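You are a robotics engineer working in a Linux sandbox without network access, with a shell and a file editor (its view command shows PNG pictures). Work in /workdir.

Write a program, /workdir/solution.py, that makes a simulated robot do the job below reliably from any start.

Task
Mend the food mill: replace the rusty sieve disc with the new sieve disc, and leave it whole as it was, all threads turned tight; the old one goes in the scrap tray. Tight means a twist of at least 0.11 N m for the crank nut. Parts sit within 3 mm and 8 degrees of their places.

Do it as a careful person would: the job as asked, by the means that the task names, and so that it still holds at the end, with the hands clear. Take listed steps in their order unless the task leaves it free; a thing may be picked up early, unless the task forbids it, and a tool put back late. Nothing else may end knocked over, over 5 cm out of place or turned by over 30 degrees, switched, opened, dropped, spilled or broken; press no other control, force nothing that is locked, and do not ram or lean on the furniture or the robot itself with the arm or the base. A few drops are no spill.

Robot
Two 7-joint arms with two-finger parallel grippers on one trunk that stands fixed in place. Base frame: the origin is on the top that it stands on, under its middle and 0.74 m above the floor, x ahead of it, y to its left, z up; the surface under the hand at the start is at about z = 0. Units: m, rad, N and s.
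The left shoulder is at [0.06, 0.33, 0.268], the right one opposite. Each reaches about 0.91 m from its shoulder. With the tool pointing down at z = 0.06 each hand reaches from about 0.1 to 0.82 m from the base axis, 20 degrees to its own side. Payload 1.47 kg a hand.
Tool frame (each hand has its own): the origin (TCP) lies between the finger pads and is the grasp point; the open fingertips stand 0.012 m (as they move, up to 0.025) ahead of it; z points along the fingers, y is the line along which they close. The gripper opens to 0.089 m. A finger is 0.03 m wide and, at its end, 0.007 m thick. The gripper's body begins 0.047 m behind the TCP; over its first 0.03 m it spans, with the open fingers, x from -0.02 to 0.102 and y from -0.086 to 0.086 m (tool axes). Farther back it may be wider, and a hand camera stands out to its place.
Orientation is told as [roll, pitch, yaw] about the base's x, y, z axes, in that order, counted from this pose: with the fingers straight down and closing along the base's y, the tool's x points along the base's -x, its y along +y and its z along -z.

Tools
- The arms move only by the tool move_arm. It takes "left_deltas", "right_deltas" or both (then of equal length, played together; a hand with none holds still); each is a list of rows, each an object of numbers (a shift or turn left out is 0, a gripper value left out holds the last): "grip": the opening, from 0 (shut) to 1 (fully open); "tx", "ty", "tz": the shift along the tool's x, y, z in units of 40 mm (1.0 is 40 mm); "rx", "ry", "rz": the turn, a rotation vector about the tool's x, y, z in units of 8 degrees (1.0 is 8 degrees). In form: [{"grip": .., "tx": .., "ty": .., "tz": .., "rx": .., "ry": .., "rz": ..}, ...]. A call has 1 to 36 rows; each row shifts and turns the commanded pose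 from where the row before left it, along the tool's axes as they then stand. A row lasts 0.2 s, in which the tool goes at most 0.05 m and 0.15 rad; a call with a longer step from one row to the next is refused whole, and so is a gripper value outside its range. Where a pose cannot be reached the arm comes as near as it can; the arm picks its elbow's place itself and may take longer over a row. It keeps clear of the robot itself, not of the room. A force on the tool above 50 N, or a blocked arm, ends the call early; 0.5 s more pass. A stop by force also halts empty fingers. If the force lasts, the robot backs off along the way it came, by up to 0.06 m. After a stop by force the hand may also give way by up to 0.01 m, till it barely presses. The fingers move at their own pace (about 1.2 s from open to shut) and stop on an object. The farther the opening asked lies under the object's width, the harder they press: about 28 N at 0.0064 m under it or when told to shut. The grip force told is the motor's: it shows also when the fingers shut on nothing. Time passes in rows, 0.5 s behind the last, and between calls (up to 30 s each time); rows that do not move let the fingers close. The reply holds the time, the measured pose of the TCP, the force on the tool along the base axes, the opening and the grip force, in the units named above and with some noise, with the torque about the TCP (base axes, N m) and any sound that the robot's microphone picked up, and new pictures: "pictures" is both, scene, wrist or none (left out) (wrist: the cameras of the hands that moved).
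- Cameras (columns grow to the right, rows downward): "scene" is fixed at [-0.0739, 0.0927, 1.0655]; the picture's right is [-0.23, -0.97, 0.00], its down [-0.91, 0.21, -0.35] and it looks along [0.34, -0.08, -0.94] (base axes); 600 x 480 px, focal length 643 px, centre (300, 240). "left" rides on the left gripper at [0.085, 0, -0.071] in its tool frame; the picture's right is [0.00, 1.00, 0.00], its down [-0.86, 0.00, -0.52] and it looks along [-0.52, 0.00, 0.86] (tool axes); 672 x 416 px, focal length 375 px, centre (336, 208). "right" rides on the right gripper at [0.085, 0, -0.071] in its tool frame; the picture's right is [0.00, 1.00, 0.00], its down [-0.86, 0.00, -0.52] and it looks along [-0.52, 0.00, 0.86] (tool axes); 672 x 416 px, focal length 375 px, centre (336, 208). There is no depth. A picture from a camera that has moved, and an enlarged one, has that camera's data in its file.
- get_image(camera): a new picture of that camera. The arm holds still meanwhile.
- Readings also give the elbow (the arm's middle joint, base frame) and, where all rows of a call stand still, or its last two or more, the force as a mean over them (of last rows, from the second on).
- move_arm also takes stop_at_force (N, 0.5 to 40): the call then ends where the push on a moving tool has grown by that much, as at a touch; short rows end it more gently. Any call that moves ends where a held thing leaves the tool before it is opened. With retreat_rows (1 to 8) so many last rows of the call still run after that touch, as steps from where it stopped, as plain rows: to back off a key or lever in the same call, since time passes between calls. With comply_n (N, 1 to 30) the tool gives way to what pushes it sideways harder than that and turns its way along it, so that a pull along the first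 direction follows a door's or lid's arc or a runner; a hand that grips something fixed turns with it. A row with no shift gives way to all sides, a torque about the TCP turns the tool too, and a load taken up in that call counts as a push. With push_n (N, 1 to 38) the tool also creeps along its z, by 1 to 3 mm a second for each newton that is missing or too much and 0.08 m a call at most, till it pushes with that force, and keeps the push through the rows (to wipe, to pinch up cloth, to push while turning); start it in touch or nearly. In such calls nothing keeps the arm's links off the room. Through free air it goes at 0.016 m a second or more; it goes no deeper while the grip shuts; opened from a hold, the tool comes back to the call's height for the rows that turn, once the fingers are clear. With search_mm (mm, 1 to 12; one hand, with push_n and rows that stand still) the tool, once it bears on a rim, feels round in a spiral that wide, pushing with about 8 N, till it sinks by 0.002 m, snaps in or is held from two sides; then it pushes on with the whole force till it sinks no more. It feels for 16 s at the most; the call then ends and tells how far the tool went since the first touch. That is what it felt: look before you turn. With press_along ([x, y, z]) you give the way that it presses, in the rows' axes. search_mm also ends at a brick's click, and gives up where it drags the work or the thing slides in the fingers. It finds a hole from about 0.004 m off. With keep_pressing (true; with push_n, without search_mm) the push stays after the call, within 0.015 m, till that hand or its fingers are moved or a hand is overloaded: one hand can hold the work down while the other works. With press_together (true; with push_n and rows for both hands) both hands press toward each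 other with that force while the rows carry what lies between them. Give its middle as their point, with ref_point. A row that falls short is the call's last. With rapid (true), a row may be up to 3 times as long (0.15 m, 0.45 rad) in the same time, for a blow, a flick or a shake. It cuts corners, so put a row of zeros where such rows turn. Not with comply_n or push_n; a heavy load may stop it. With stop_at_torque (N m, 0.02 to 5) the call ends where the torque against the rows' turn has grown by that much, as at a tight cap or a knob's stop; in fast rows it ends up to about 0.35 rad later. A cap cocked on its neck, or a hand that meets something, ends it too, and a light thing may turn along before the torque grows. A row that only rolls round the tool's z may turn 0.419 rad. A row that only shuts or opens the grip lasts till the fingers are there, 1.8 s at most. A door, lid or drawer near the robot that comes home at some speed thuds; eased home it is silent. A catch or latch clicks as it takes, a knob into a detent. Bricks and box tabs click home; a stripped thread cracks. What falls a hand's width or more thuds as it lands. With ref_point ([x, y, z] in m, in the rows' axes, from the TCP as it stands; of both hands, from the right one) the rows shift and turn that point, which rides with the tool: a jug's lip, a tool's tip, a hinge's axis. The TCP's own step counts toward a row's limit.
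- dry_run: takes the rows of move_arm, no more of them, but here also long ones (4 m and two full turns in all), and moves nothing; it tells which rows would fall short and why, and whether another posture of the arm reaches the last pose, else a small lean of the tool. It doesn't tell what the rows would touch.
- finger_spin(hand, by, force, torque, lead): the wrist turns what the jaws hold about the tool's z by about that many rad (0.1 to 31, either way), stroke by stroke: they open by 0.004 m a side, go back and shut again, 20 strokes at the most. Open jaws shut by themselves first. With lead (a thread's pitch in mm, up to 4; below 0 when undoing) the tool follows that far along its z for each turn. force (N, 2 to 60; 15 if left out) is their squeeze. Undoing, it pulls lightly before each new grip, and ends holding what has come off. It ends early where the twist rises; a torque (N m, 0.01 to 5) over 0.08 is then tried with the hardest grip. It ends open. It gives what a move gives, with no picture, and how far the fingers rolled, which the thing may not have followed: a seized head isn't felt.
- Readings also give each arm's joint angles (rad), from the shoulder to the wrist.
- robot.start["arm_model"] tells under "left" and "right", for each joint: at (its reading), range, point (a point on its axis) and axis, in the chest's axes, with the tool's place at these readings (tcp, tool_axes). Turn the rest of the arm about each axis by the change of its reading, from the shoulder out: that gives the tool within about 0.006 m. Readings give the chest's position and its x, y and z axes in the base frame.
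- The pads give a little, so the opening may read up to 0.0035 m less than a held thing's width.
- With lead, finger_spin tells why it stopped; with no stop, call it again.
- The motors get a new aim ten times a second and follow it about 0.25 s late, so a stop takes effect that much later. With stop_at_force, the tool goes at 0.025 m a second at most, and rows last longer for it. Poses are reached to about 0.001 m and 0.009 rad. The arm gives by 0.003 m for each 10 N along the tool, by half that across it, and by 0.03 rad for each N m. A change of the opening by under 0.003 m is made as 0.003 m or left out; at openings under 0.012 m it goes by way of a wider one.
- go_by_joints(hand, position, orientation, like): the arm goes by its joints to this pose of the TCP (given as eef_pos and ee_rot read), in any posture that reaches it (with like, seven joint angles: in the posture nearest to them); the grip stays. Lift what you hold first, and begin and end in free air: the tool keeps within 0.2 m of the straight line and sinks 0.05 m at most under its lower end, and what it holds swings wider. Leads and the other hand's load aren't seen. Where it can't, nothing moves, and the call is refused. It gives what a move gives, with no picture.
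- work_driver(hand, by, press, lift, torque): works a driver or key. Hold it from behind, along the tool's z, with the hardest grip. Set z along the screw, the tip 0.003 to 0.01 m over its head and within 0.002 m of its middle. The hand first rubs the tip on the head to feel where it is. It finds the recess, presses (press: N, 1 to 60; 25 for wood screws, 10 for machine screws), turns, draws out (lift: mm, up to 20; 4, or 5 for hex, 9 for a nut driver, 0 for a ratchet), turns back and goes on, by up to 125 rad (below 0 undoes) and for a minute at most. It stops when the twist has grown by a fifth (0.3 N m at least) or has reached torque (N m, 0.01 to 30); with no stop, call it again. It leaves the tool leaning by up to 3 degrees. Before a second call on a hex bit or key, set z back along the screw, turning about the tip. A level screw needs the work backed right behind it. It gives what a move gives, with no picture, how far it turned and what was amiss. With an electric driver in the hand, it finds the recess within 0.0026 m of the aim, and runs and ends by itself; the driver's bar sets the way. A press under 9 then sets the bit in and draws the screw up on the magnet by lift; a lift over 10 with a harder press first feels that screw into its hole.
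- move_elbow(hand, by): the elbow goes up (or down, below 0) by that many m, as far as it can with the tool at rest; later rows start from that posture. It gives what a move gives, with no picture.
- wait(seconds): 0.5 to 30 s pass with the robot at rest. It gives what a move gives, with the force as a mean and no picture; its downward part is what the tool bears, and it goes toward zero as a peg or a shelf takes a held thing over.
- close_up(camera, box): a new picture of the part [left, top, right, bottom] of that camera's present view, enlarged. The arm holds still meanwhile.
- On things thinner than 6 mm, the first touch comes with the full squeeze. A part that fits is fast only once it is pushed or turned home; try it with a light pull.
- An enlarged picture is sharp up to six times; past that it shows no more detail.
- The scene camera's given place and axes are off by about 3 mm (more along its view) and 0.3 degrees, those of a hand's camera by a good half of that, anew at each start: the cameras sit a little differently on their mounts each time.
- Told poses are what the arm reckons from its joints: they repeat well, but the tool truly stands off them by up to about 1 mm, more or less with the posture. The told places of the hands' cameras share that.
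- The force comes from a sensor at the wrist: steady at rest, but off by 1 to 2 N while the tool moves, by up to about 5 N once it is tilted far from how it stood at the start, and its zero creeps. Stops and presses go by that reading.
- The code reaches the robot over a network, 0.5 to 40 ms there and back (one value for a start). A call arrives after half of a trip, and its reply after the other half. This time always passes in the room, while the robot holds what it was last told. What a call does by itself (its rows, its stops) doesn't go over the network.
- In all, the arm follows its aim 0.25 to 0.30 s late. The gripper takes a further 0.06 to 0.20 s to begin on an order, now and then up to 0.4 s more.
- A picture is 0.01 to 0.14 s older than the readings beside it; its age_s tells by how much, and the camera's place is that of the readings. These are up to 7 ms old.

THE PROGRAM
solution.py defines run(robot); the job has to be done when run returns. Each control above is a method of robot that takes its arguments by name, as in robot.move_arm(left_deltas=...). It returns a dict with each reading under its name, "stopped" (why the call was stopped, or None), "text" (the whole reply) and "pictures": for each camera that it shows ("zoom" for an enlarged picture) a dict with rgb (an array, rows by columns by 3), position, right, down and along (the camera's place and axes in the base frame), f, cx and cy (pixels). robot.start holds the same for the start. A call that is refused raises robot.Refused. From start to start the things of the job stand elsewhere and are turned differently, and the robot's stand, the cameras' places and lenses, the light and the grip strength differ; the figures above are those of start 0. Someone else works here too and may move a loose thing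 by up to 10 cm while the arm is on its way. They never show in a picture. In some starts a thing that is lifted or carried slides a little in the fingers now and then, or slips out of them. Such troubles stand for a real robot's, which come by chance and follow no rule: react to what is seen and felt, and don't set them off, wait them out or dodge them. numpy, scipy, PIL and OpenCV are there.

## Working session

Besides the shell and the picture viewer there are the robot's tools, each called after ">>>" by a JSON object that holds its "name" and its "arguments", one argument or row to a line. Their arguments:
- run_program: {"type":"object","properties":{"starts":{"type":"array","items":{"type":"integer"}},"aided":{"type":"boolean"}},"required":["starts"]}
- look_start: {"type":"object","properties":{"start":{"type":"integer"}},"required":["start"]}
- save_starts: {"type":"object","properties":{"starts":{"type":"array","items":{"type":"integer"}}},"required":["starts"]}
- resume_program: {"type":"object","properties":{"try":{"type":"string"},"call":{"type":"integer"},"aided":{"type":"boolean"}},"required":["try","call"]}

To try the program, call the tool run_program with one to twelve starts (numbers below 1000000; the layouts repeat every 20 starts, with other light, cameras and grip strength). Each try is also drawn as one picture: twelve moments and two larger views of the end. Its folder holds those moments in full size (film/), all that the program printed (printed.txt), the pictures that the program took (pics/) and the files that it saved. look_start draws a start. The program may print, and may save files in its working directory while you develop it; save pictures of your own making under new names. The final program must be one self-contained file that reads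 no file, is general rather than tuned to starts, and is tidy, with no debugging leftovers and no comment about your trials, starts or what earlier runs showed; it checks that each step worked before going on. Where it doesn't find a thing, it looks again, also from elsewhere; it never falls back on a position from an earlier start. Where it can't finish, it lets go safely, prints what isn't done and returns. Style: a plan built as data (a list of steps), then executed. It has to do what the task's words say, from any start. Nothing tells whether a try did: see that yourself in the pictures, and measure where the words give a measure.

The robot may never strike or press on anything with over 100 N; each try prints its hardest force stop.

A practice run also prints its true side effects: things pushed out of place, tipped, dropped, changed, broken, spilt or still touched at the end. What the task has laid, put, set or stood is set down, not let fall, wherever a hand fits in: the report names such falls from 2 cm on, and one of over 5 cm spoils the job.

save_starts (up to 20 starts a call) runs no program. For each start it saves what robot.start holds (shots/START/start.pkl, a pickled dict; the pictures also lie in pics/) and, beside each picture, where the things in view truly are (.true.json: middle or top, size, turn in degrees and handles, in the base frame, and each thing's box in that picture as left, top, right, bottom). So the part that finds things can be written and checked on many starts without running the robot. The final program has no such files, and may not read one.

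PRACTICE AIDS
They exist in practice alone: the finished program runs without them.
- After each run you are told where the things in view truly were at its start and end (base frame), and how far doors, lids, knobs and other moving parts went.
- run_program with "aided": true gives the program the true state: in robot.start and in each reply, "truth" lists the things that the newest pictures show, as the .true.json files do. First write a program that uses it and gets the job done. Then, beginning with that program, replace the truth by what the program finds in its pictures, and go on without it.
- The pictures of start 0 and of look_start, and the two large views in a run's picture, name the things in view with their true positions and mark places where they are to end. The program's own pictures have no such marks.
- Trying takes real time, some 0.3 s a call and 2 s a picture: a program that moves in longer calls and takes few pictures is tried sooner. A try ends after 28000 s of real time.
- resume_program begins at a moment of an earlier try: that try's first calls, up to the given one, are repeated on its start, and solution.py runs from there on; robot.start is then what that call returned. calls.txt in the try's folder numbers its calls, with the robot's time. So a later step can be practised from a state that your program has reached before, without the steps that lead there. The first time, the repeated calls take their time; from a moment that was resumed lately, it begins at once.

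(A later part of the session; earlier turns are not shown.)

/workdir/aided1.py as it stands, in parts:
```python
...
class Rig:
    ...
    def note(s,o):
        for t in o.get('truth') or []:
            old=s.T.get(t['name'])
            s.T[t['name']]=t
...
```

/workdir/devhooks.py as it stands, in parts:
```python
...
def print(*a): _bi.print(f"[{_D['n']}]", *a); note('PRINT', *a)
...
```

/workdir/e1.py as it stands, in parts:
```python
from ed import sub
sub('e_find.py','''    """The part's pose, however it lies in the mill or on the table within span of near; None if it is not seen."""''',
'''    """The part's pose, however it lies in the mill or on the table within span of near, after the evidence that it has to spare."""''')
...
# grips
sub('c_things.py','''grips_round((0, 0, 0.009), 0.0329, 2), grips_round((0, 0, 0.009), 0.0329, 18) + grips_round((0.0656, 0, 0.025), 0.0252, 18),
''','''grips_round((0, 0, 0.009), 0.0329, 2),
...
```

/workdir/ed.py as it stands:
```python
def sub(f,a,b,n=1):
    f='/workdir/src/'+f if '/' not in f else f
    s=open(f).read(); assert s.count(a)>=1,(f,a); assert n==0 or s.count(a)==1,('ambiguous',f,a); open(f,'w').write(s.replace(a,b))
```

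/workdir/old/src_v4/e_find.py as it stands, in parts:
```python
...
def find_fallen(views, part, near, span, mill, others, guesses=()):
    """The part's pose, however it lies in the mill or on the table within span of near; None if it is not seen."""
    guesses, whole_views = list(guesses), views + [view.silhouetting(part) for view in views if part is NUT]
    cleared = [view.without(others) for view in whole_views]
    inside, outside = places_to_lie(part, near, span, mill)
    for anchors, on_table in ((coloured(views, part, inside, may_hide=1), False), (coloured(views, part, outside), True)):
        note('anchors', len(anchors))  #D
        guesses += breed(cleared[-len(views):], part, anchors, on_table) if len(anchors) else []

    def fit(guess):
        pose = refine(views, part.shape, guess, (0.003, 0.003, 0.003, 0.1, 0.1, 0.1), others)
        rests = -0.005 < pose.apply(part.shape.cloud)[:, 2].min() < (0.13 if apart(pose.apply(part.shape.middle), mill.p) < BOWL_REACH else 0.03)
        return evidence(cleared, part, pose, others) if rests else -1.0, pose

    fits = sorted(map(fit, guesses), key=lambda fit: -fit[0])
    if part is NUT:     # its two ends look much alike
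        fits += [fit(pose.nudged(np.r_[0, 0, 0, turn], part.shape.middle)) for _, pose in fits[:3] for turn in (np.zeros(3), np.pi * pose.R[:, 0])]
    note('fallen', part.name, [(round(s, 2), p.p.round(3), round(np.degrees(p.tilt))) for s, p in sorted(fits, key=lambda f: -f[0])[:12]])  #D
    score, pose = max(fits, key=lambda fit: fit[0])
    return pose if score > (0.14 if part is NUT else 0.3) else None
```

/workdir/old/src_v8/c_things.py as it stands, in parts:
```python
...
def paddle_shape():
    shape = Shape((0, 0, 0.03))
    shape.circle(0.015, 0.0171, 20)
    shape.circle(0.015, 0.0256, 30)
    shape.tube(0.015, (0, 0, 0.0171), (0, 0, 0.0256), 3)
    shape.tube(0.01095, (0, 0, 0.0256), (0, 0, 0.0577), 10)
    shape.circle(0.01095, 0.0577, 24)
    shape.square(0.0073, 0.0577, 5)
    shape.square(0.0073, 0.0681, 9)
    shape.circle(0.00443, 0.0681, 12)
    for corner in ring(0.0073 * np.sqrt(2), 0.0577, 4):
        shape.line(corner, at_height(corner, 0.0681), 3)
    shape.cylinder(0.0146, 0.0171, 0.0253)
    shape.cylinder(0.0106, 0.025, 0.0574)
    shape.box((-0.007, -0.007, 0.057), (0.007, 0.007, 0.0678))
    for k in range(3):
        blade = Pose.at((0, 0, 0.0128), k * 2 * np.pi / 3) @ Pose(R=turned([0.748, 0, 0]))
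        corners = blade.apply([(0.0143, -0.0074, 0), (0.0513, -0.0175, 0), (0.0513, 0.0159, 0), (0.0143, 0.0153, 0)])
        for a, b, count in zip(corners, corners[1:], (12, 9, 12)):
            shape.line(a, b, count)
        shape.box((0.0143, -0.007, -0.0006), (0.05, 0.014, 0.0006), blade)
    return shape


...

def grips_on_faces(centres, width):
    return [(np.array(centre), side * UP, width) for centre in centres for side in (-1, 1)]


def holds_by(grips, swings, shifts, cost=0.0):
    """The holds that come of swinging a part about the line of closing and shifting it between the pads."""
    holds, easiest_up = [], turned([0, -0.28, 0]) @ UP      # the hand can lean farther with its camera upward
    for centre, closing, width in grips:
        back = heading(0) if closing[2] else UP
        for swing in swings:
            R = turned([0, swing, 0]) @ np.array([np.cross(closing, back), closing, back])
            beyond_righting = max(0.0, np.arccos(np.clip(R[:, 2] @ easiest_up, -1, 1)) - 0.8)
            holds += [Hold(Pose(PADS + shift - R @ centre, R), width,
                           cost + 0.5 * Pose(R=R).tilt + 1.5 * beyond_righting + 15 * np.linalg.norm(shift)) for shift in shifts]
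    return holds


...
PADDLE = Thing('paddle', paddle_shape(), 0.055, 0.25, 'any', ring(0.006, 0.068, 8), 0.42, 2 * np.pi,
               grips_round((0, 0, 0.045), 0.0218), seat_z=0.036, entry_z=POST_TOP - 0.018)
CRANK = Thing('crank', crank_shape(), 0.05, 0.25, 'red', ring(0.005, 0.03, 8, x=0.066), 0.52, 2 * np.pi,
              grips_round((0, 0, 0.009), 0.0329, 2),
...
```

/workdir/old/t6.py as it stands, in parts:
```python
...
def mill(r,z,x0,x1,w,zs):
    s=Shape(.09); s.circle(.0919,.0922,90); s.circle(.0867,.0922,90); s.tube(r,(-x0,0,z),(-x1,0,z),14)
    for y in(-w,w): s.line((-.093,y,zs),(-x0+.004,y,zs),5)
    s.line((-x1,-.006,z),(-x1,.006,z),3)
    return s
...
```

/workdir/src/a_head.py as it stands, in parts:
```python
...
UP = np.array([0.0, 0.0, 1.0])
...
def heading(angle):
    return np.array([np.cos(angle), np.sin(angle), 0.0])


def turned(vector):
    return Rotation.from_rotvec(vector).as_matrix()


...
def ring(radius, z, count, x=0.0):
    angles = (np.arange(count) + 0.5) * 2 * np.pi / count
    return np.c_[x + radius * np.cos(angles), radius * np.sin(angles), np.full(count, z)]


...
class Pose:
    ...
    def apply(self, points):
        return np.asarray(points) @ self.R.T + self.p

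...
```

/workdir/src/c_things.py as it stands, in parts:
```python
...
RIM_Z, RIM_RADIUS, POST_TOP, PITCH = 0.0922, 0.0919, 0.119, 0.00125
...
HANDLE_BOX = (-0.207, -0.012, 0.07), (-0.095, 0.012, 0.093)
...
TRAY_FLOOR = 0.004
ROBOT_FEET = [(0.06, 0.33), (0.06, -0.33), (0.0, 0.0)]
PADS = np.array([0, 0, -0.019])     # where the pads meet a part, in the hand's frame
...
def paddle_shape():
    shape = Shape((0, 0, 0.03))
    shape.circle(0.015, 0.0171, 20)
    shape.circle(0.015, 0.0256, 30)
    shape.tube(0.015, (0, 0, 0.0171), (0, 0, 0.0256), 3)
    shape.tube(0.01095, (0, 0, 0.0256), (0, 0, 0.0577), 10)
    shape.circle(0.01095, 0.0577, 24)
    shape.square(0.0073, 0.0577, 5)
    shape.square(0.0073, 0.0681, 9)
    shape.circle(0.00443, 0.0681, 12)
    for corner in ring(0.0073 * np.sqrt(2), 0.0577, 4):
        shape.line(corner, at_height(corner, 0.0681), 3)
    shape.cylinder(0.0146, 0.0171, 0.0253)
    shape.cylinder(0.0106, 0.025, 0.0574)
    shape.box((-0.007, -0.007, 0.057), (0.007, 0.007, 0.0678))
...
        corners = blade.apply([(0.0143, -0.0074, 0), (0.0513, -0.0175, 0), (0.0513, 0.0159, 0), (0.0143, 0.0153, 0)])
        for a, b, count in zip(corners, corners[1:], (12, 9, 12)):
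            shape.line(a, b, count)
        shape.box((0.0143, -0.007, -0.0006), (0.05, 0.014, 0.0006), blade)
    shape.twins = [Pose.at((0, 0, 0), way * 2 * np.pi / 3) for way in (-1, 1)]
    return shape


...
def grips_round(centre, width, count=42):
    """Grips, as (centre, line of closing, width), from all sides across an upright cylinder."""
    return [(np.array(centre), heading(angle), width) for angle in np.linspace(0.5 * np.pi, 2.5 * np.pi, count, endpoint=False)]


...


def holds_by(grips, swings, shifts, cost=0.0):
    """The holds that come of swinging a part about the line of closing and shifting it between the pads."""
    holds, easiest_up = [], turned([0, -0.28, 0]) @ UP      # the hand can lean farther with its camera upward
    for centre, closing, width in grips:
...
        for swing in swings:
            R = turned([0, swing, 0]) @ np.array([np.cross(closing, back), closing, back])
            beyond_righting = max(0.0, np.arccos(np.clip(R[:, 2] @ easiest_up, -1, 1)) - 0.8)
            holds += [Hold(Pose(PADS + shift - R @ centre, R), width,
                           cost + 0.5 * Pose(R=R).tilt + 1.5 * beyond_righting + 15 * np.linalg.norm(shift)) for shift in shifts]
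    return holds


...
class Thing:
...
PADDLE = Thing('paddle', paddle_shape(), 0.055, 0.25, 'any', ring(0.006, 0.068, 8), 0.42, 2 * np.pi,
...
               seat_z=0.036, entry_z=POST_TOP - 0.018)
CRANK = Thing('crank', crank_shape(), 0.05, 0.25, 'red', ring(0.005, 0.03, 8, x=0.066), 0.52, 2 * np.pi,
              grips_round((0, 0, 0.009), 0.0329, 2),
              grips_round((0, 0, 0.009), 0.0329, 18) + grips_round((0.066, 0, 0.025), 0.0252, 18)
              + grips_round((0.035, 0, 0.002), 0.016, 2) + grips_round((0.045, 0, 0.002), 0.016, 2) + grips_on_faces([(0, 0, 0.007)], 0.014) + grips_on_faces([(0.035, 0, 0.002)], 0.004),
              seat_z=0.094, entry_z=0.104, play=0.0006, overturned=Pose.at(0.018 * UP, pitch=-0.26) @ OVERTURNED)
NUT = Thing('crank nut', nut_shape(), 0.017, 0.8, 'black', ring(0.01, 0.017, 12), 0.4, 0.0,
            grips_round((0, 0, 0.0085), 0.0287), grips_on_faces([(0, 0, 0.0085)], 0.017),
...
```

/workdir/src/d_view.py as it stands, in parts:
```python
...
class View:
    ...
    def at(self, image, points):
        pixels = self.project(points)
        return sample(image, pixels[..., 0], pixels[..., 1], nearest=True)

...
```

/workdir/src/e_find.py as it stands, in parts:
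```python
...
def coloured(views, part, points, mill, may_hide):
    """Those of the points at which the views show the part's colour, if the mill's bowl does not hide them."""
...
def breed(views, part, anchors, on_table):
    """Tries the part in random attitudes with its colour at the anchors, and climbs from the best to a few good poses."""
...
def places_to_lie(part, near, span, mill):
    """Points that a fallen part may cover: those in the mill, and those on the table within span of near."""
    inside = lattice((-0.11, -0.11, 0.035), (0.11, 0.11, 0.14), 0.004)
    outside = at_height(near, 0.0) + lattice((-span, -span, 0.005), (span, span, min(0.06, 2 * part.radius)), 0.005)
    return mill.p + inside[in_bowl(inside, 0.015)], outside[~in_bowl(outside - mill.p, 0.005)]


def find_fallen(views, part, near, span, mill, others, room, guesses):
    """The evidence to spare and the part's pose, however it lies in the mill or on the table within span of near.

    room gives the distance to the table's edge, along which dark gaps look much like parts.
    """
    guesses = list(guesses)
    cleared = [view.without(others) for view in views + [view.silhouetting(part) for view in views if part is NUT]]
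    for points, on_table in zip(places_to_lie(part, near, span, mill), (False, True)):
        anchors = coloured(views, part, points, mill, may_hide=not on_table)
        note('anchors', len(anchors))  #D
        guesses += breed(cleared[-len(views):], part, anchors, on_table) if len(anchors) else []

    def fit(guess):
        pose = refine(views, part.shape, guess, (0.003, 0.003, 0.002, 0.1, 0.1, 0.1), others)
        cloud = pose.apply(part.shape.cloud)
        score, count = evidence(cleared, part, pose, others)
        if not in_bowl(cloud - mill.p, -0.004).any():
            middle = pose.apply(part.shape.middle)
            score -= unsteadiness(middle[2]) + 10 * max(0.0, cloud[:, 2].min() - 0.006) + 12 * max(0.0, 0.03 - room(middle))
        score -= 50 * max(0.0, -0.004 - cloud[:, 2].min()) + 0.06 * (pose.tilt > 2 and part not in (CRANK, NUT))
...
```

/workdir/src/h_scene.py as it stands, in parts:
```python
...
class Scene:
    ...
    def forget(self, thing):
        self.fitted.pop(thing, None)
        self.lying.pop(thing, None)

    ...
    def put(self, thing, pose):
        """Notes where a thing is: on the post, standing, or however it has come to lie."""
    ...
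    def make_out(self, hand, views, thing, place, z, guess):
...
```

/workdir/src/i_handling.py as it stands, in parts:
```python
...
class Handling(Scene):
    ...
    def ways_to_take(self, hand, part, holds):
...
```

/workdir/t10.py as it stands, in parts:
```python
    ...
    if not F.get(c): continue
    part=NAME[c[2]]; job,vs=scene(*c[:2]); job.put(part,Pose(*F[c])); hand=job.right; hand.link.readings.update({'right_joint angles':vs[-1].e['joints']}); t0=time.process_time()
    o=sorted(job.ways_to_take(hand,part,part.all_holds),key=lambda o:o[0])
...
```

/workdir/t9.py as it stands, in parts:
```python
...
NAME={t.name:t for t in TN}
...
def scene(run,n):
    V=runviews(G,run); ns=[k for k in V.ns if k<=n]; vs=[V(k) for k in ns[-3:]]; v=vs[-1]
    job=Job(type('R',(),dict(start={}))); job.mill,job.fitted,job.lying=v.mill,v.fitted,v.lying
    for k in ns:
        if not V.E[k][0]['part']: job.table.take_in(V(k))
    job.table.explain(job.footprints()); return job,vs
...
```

```bash
cd /workdir && cat > e3.py <<'EOF'
from ed import sub
sub('c_things.py', '''    for k in range(3):
        blade = Pose.at((0, 0, 0.0128), k * 2 * np.pi / 3) @ Pose(R=turned([0.748, 0, 0]))
        corners''', '''    for blade in BLADES:
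        corners''')
sub('c_things.py', '''TRAY_FLOOR = 0.004
''', '''BLADES = [Pose.at((0, 0, 0.0128), k * 2 * np.pi / 3) @ Pose(R=turned([0.748, 0, 0])) for k in range(3)]
TRAY_FLOOR = 0.004
''')
sub('c_things.py', '''def grips_on_faces(centres, width):
    return [(np.array(centre), side * UP, width) for centre in centres for side in (-1, 1)]
''', '''def grips_on_faces(centres, width, frame=Pose()):
    return [(frame.apply(centre), side * frame.R[:, 2], width) for centre in centres for side in (-1, 1)]
''')
sub('c_things.py', '''        back = heading(0) if closing[2] else UP
''', '''        back = heading(0) if abs(closing[2]) == 1 else (UP - closing[2] * closing) / np.sqrt(1 - closing[2] ** 2)
''')
sub('c_things.py', '''               grips_round((0, 0, 0.045), 0.0218), seat_z=0.036, entry_z=POST_TOP - 0.018)
''', '''               grips_round((0, 0, 0.045), 0.0218), [grip for blade in BLADES for grip in grips_on_faces([(0.04, 0, 0)], 0.002, blade)],
               seat_z=0.036, entry_z=POST_TOP - 0.018)
''')
EOF
python3 e3.py && cat > t24.py <<'EOF'
# holds on offer for a part as last found:  t24.py run:n part
from t9 import *
VERBOSE[0]=False
for a in sys.argv[2:]:
    run,n=a.split(':'); n=int(n); part=NAME[sys.argv[1]]
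    job,vs=scene(run,n); job.forget(part); v=vs[-1]
    _,pose=job.make_out(job.right,vs,part,v.hand_pose.p,0.24,v.mill@Pose(part.seat_z*UP))
    if pose is None: print(a,'none'); continue
    job.put(part,pose); print(a,pose.p.round(3),round(np.degrees(pose.tilt)))
    for hand in (job.right,job.left):
        hand.link.readings[hand.name+'_joint angles']=[0]*7
        t0=time.time(); O=sorted(job.ways_to_take(hand,part,part.all_holds),key=lambda o:o[0])
        print(' ',hand.name,len(O),'of',len(part.all_holds),round(time.time()-t0,1),'s')
        for c,(p,g),h in O[:4]: print('     ',round(c,2),'hold cost',round(h.cost,2),'width',h.width,'spread',h.spread,'grasp',g.p.round(3),'lean',round(np.degrees(g.tilt)),'part tilt in hand',round(np.degrees(h.pose.tilt)))
EOF
export OMP_NUM_THREADS=1 OPENBLAS_NUM_THREADS=1; python3 t24.py paddle 048_start28:742 048_start32:832; grep -h "fallen paddle" runs/04[68]_*/log.txt | cut -c1-75 | awk '{print $5}' | sed 's/.*\///' | sort -n | uniq -c | tr '\n' ';'
```

```text
048_start28:742 [ 0.348 -0.213  0.081] 111
  right 6 of 7290 2.4 s
      7.48 hold cost 3.7 width 0.002 spread 0.018 grasp [ 0.351 -0.242  0.091] lean 21 part tilt in hand 132
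      7.61 hold cost 3.81 width 0.002 spread 0.009 grasp [ 0.349 -0.247  0.093] lean 23 part tilt in hand 133
      7.63 hold cost 3.81 width 0.002 spread 0.009 grasp [ 0.349 -0.247  0.093] lean 23 part tilt in hand 133
      7.64 hold cost 3.85 width 0.002 spread 0.018 grasp [ 0.351 -0.242  0.091] lean 21 part tilt in hand 132
  left 6 of 7290 2.4 s
      7.53 hold cost 3.81 width 0.002 spread 0.009 grasp [ 0.349 -0.247  0.093] lean 23 part tilt in hand 133
      7.58 hold cost 3.7 width 0.002 spread 0.018 grasp [ 0.351 -0.242  0.091] lean 21 part tilt in hand 132
      7.61 hold cost 3.85 width 0.002 spread 0.018 grasp [ 0.351 -0.242  0.091] lean 21 part tilt in hand 132
      7.69 hold cost 3.81 width 0.002 spread 0.009 grasp [ 0.349 -0.247  0.093] lean 23 part tilt in hand 133
048_start32:832 [ 0.415 -0.073  0.088] 129
  right 91 of 7290 2.7 s
      4.11 hold cost 3.7 width 0.002 spread 0.018 grasp [ 0.44  -0.073  0.107] lean 29 part tilt in hand 132
      4.14 hold cost 3.81 width 0.002 spread 0.018 grasp [ 0.443 -0.074  0.11 ] lean 17 part tilt in hand 133
      4.15 hold cost 3.73 width 0.002 spread 0.018 grasp [ 0.443 -0.074  0.108] lean 41 part tilt in hand 128
      4.17 hold cost 3.62 width 0.002 spread 0.018 grasp [ 0.446 -0.075  0.111] lean 29 part tilt in hand 132
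  left 91 of 7290 2.7 s
      4.14 hold cost 3.73 width 0.002 spread 0.018 grasp [ 0.443 -0.074  0.108] lean 41 part tilt in hand 128
      4.18 hold cost 3.85 width 0.002 spread 0.018 grasp [ 0.44  -0.073  0.107] lean 29 part tilt in hand 132
      4.19 hold cost 3.81 width 0.002 spread 0.018 grasp [ 0.449 -0.076  0.113] lean 41 part tilt in hand 128
      4.24 hold cost 3.7 width 0.002 spread 0.018 grasp [ 0.444 -0.075  0.111] lean 53 part tilt in hand 123
     38 0;      5 1;      1 8;      1 11;      2 12;      1 13;      1 23;      1 32;      1 42;      1 47;      5 48;      3 50;      2 51;      1 86;      1 88;      2 111;      1 113;      2 114;      3 115;      2 116;      1 117;      1 128;
```

```bash
cd /workdir && cat > e3.py <<'EOF'
from ed import sub
sub('c_things.py', '''NUT = Thing(''', '''CRANK_HUB = replace(CRANK, colour='any', patch=ring(0.012, 0.007, 8))       # for finding it where its knob is hidden
NUT = Thing(''')
sub('e_find.py', '''    for points, on_table in zip(places_to_lie(part, near, span, mill), (False, True)):
        anchors = coloured(views, part, points, mill, may_hide=not on_table)
        note('anchors', len(anchors))  #D
        guesses += breed(cleared[-len(views):], part, anchors, on_table) if len(anchors) else []
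''', '''    inside, outside = places_to_lie(part, near, span, mill)
    hunts = [(part, inside, False), (part, outside, True)]
    if part is CRANK:       # it may hang on the rim
        hunts.append((CRANK_HUB, mill.apply(np.vstack([ring(RIM_RADIUS - 0.005, RIM_Z + up, 120) for up in (0.008, 0.016)])), False))
    for marked, points, on_table in hunts:
        anchors = coloured(views, marked, points, mill, may_hide=not on_table)
        note('anchors', len(anchors))  #D
        guesses += breed(cleared[-len(views):], marked, anchors, on_table) if len(anchors) else []
''')
EOF
python3 e3.py; export OMP_NUM_THREADS=1 OPENBLAS_NUM_THREADS=1; python3 t9.py 048_start39:665,672,684,743,750,817 w=200; python3 t24.py crank 048_start39:665
```

```text
0 048_39 665 crank z0.24 d0.04 t100 -> err 3 | [0, 0, 156] 6s 0.33x149@(0.250,-0.030,0.111)/98 0.17x184@(0.241,-0.041,0.108)/81 -0.32x334@(0.190,-0.100,0.094)/0
1 048_39 672 crank z0.42 d0.04 t100 -> err 8 | [0, 0, 239] 6s 0.42x136@(0.250,-0.031,0.111)/93 0.26x179@(0.251,-0.029,0.103)/101 0.21x161@(0.240,-0.043,0.104)/92
2 048_39 684 crank z0.42 d0.32 t100 -> none | [0, 0, 85] 4s -0.00x23@(0.188,-0.102,0.111)/164 -0.30x29@(0.189,-0.102,0.093)/2 0.07x92@(0.258,-0.168,0.095)/63
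048_start39:665 [ 0.25  -0.03   0.111] 98
  right 1570 of 20700 6.4 s
      1.79 hold cost 1.51 width 0.0329 spread 0.018 grasp [ 0.242 -0.039  0.135] lean 38 part tilt in hand 60
      1.81 hold cost 1.51 width 0.0329 spread 0.018 grasp [ 0.243 -0.038  0.133] lean 38 part tilt in hand 60
      1.81 hold cost 1.44 width 0.0329 spread 0.018 grasp [ 0.239 -0.042  0.132] lean 38 part tilt in hand 60
      1.83 hold cost 0.94 width 0.0329 spread 0.018 grasp [ 0.238 -0.044  0.129] lean 26 part tilt in hand 72
  left 1570 of 20700 5.7 s
      1.6 hold cost 1.36 width 0.0329 spread 0.018 grasp [ 0.241 -0.041  0.131] lean 14 part tilt in hand 84
      1.62 hold cost 1.31 width 0.0329 spread 0.018 grasp [ 0.241 -0.04   0.128] lean 14 part tilt in hand 84
      1.67 hold cost 1.44 width 0.0329 spread 0.018 grasp [ 0.236 -0.047  0.129] lean 14 part tilt in hand 84
      1.72 hold cost 1.43 width 0.0329 spread 0.018 grasp [ 0.236 -0.046  0.126] lean 14 part tilt in hand 84
```

View /workdir/a.png

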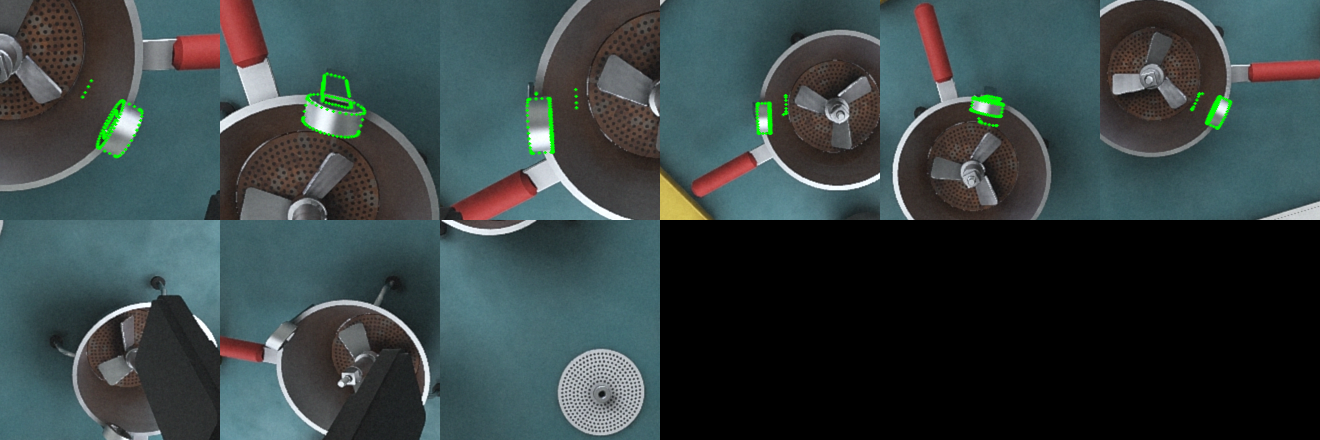

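```bash
cd /workdir && ls && cmp solution.py old/final_v1.py && echo same; wc -l src/*.py; ls runs | tail -5
```

```text
a.png
aided1.py
b.png
build.py
dev.py
devhooks.py
e1.py
e2.py
e3.py
ed.py
ends.sh
f.sh
found.pkl
joints.py
lastv.py
lg.sh
m0.png
m1.png
m2l.pkl
m2left.pkl
m2r.pkl
m2right.pkl
m9r.pkl
mj2.pkl
mj9.pkl
mont.py
mot1.py
n0.txt
n1.txt
old
pics
runs
shots
solution.py
src
start0
t1.py
t10.py
t11.py
t12.py
t13.py
t14.py
t15.py
t16.py
t17.py
t18.py
t19.py
t2.py
t20.py
t21.py
t22.py
t23.py
t24.py
t3.py
t4.py
t5.py
t6.py
t7.py
t8.py
t9.py
x1.py
x2.py
x3.py
x4.py
x5.py
xb.py
xdrop.py
xloop.py
yaws.py
same
   116 src/a_head.py
   103 src/b_shape.py
   235 src/c_things.py
   230 src/d_view.py
   320 src/e_find.py
   361 src/f_hand.py
    76 src/g_table.py
   253 src/h_scene.py
   254 src/i_handling.py
   233 src/j_job.py
    58 src/k_plan.py
  2239 total
048_start32
048_start34
048_start36
048_start37
048_start39
```

```bash
cd /workdir && cat build.py && diff -r old/src_v8 src | head -400
```

```text
import glob, sys, re
s=''.join(open(f).read() for f in sorted(glob.glob('/workdir/src/*.py')))
if 'final' in sys.argv: s=''.join(l for l in s.splitlines(True) if not l.rstrip().endswith('#D'))
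else:
    s+=open('/workdir/devhooks.py').read()
    for f in sys.argv[1:]:
        s+= "\n_RESUME = %r\n" % open(f).read() if f.endswith('.txt') else open(f).read()
compile(s,'solution.py','exec'); open('/workdir/solution.py','w').write(s); print(len(s.splitlines()),'lines')
diff -r old/src_v8/b_shape.py src/b_shape.py
9a10
>         self.twins = []     # the turns after which only its finer edges look different
diff -r old/src_v8/c_things.py src/c_things.py
6a7
> BLADES = [Pose.at((0, 0, 0.0128), k * 2 * np.pi / 3) @ Pose(R=turned([0.748, 0, 0])) for k in range(3)]
87,88c88
<     for k in range(3):
<         blade = Pose.at((0, 0, 0.0128), k * 2 * np.pi / 3) @ Pose(R=turned([0.748, 0, 0]))
---
>     for blade in BLADES:
92a93
>     shape.twins = [Pose.at((0, 0, 0), way * 2 * np.pi / 3) for way in (-1, 1)]
154,155c155,156
< def grips_on_faces(centres, width):
<     return [(np.array(centre), side * UP, width) for centre in centres for side in (-1, 1)]
---
> def grips_on_faces(centres, width, frame=Pose()):
>     return [(frame.apply(centre), side * frame.R[:, 2], width) for centre in centres for side in (-1, 1)]
162c163
<         back = heading(0) if closing[2] else UP
---
>         back = heading(0) if abs(closing[2]) == 1 else (UP - closing[2] * closing) / np.sqrt(1 - closing[2] ** 2)
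221c222,223
<                grips_round((0, 0, 0.045), 0.0218), seat_z=0.036, entry_z=POST_TOP - 0.018)
---
>                grips_round((0, 0, 0.045), 0.0218), [grip for blade in BLADES for grip in grips_on_faces([(0.04, 0, 0)], 0.002, blade)],
>                seat_z=0.036, entry_z=POST_TOP - 0.018)
226a229
> CRANK_HUB = replace(CRANK, colour='any', patch=ring(0.012, 0.007, 8))       # for finding it where its knob is hidden
diff -r old/src_v8/d_view.py src/d_view.py
153c153,155
<                 doubt = np.clip(np.interp(r - b, (-0.2, -0.1, 0.04, 0.1), (1, 0, 0, 1)) + np.interp(g, (-0.3, 0.0), (0, 1)), 0, 1)
---
>                 without_glints = cv2.morphologyEx(g, cv2.MORPH_OPEN, cv2.getStructuringElement(cv2.MORPH_ELLIPSE, (13, 13)))
>                 lightness = np.interp(without_glints, (-0.3, 0.0), (0, 1)) + np.interp(g, (0.2, 0.5), (0, 1))
>                 doubt = np.clip(np.interp(r - b, (-0.2, -0.1, 0.04, 0.1), (1, 0, 0, 1)) + lightness, 0, 1)
diff -r old/src_v8/e_find.py src/e_find.py
68,69c68,75
<     fits = [refine(views, shape, pose, slack, others) for pose in chosen]
<     return max(((quality(views, shape, pose, others), pose) for pose in fits), key=lambda item: item[0])
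---
> 
>     def fit(guess):
>         pose = refine(views, shape, guess, slack, others)
>         return quality(views, shape, pose, others), pose
> 
>     best = max(map(fit, chosen), key=lambda fit: fit[0])
>     twin = max((fit(best[1] @ turn) for turn in shape.twins), key=lambda fit: fit[0], default=best)
>     return twin if twin[0] > best[0] + 0.04 else best
180,183c186,188
< def find_held(view, part, hold):
<     """The part's pose in the hand's frame: as it last was, rolled between the pads, or slid; None if it is not seen."""
<     views, twist = [view.in_hand_frame()], 0.04 if part.period else 0
<     pivot = hold.inverse().apply(PADS)
---
> def fit_held(views, part, hold):
>     """The quality and the pose of a part in the hand's frame: as it last was, rolled between the pads, or slid."""
>     pivot, twist = hold.inverse().apply(PADS), 0.04 if part.period else 0
195a201,210
>     return best
> 
> 
> def find_held(view, part, hold):
>     """The part's pose in the hand's frame, or None if it is not seen."""
>     views = [view.in_hand_frame()]
>     best = fit_held(views, part, hold)
>     if part is NUT:
>         overturned = fit_held(views, part, best[1] @ part.overturned)
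>         best = overturned if overturned[0] > best[0] + 0.03 else best
277,278c292,297
<     for points, on_table in zip(places_to_lie(part, near, span, mill), (False, True)):
<         anchors = coloured(views, part, points, mill, may_hide=not on_table)
---
>     inside, outside = places_to_lie(part, near, span, mill)
>     hunts = [(part, inside, False), (part, outside, True)]
>     if part is CRANK:       # it may hang on the rim
>         hunts.append((CRANK_HUB, mill.apply(np.vstack([ring(RIM_RADIUS - 0.005, RIM_Z + up, 120) for up in (0.008, 0.016)])), False))
>     for marked, points, on_table in hunts:
>         anchors = coloured(views, marked, points, mill, may_hide=not on_table)
280c299
<         guesses += breed(cleared[-len(views):], part, anchors, on_table) if len(anchors) else []
---
>         guesses += breed(cleared[-len(views):], marked, anchors, on_table) if len(anchors) else []
diff -r old/src_v8/f_hand.py src/f_hand.py
142,144c142,151
<         roll = self.roll_for(pose.p, pose.yaw)
<         span = np.linalg.norm(pose.backed(WRIST_Z).p - self.base - 0.268 * UP)
<         return 0.02 * abs(roll - self.easy_roll) + max(0.0, abs(roll - np.pi) - 2.45) + 10 * max(0.0, 0.22 - span, span - 0.66)
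---
>         roll, wrist = self.roll_for(pose.p, pose.yaw), pose.backed(WRIST_Z).p
>         span = np.linalg.norm(wrist - self.base - 0.268 * UP)
>         return (0.02 * abs(roll - self.easy_roll) + max(0.0, abs(roll - np.pi) - 2.45)
>                 + 10 * max(0.0, 0.22 - span, span - 0.66) + 30 * max(0.0, 0.16 - self.past_trunk(wrist)))
> 
>     def past_trunk(self, places):
>         """How near to the trunk's axis the line from the arm's base to these places comes."""
>         offsets = (places - self.base) * (1, 1, 0)
>         share = np.clip(-(offsets @ self.base) / ((offsets ** 2).sum(axis=-1) + 1e-9), 0, 1)
>         return np.linalg.norm(self.base + offsets * share[..., None], axis=-1)
148,152c155,157
<         offsets = (places - self.base) * (1, 1, 0)
<         reach = np.linalg.norm(offsets, axis=-1)
<         past_trunk = np.linalg.norm(self.base + offsets * np.clip(-(offsets @ self.base) / (reach ** 2 + 1e-9), 0, 1)[..., None], axis=-1)
<         from_other = np.linalg.norm(offsets + self.base * (0, 2, 0), axis=-1)
<         return sum(np.maximum(0, excess) for excess in (0.28 - reach, reach - 0.58, 0.2 - past_trunk, 0.18 - places[..., 0], 0.36 - from_other))
---
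>         reach, from_other = (np.linalg.norm((places - self.base * (1, way, 0))[..., :2], axis=-1) for way in (1, -1))
>         excesses = 0.28 - reach, reach - 0.58, 0.2 - self.past_trunk(places), 0.18 - places[..., 0], 0.36 - from_other
>         return sum(np.maximum(0, excess) for excess in excesses)
341,342c346,347
<         self.play([grip_row(self.gripped_width + 0.01), lift_row(height - self.pose.p[2])]
<                   + roll_rows(-direction * self.room_to_turn(-direction), 0.41) + [STILL, grip_row(0.0)])
---
>         self.play([grip_row(self.gripped_width + 0.01)] + roll_rows(-direction * self.room_to_turn(-direction), 0.41) + [STILL] * 2)
>         self.play([lift_row(height - self.pose.p[2]), STILL, grip_row(0.0)])
diff -r old/src_v8/g_table.py src/g_table.py
48c48
<     MARGINS, COSTS = (0.0, 0.004, 0.012, 0.03), np.array([0.4, 0.05, 0.02, 0.005])
---
>     MARGINS, COSTS = (0.0, 0.004, 0.012, 0.03), np.array([1.0, 0.05, 0.02, 0.005])
diff -r old/src_v8/h_scene.py src/h_scene.py
235,236c235
<             if part in self.fitted:
<                 self.lose(part, self.pose_of(part))
---
>             self.lose(part, self.pose_of(part))
diff -r old/src_v8/i_handling.py src/i_handling.py
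167c167
<         if not hand.slide(grasp, 3, slowly=0.006):
---
>         if not hand.slide(grasp, 3, slowly=0.016):
183c183
<         hand.regrip(self.fitted[NUT].p[2] - NUT.true_holds[0].pose.p[2], direction)
---
>         hand.regrip(self.fitted[NUT].p[2] - NUT.true_holds[0].pose.p[2] + 0.0006, direction)
diff -r old/src_v8/j_job.py src/j_job.py
5c5
< DRAG = 0.06             # how far the crank turns along with it at the last
---
> DRAG = 0.1              # how far the crank turns along with it at the last
```

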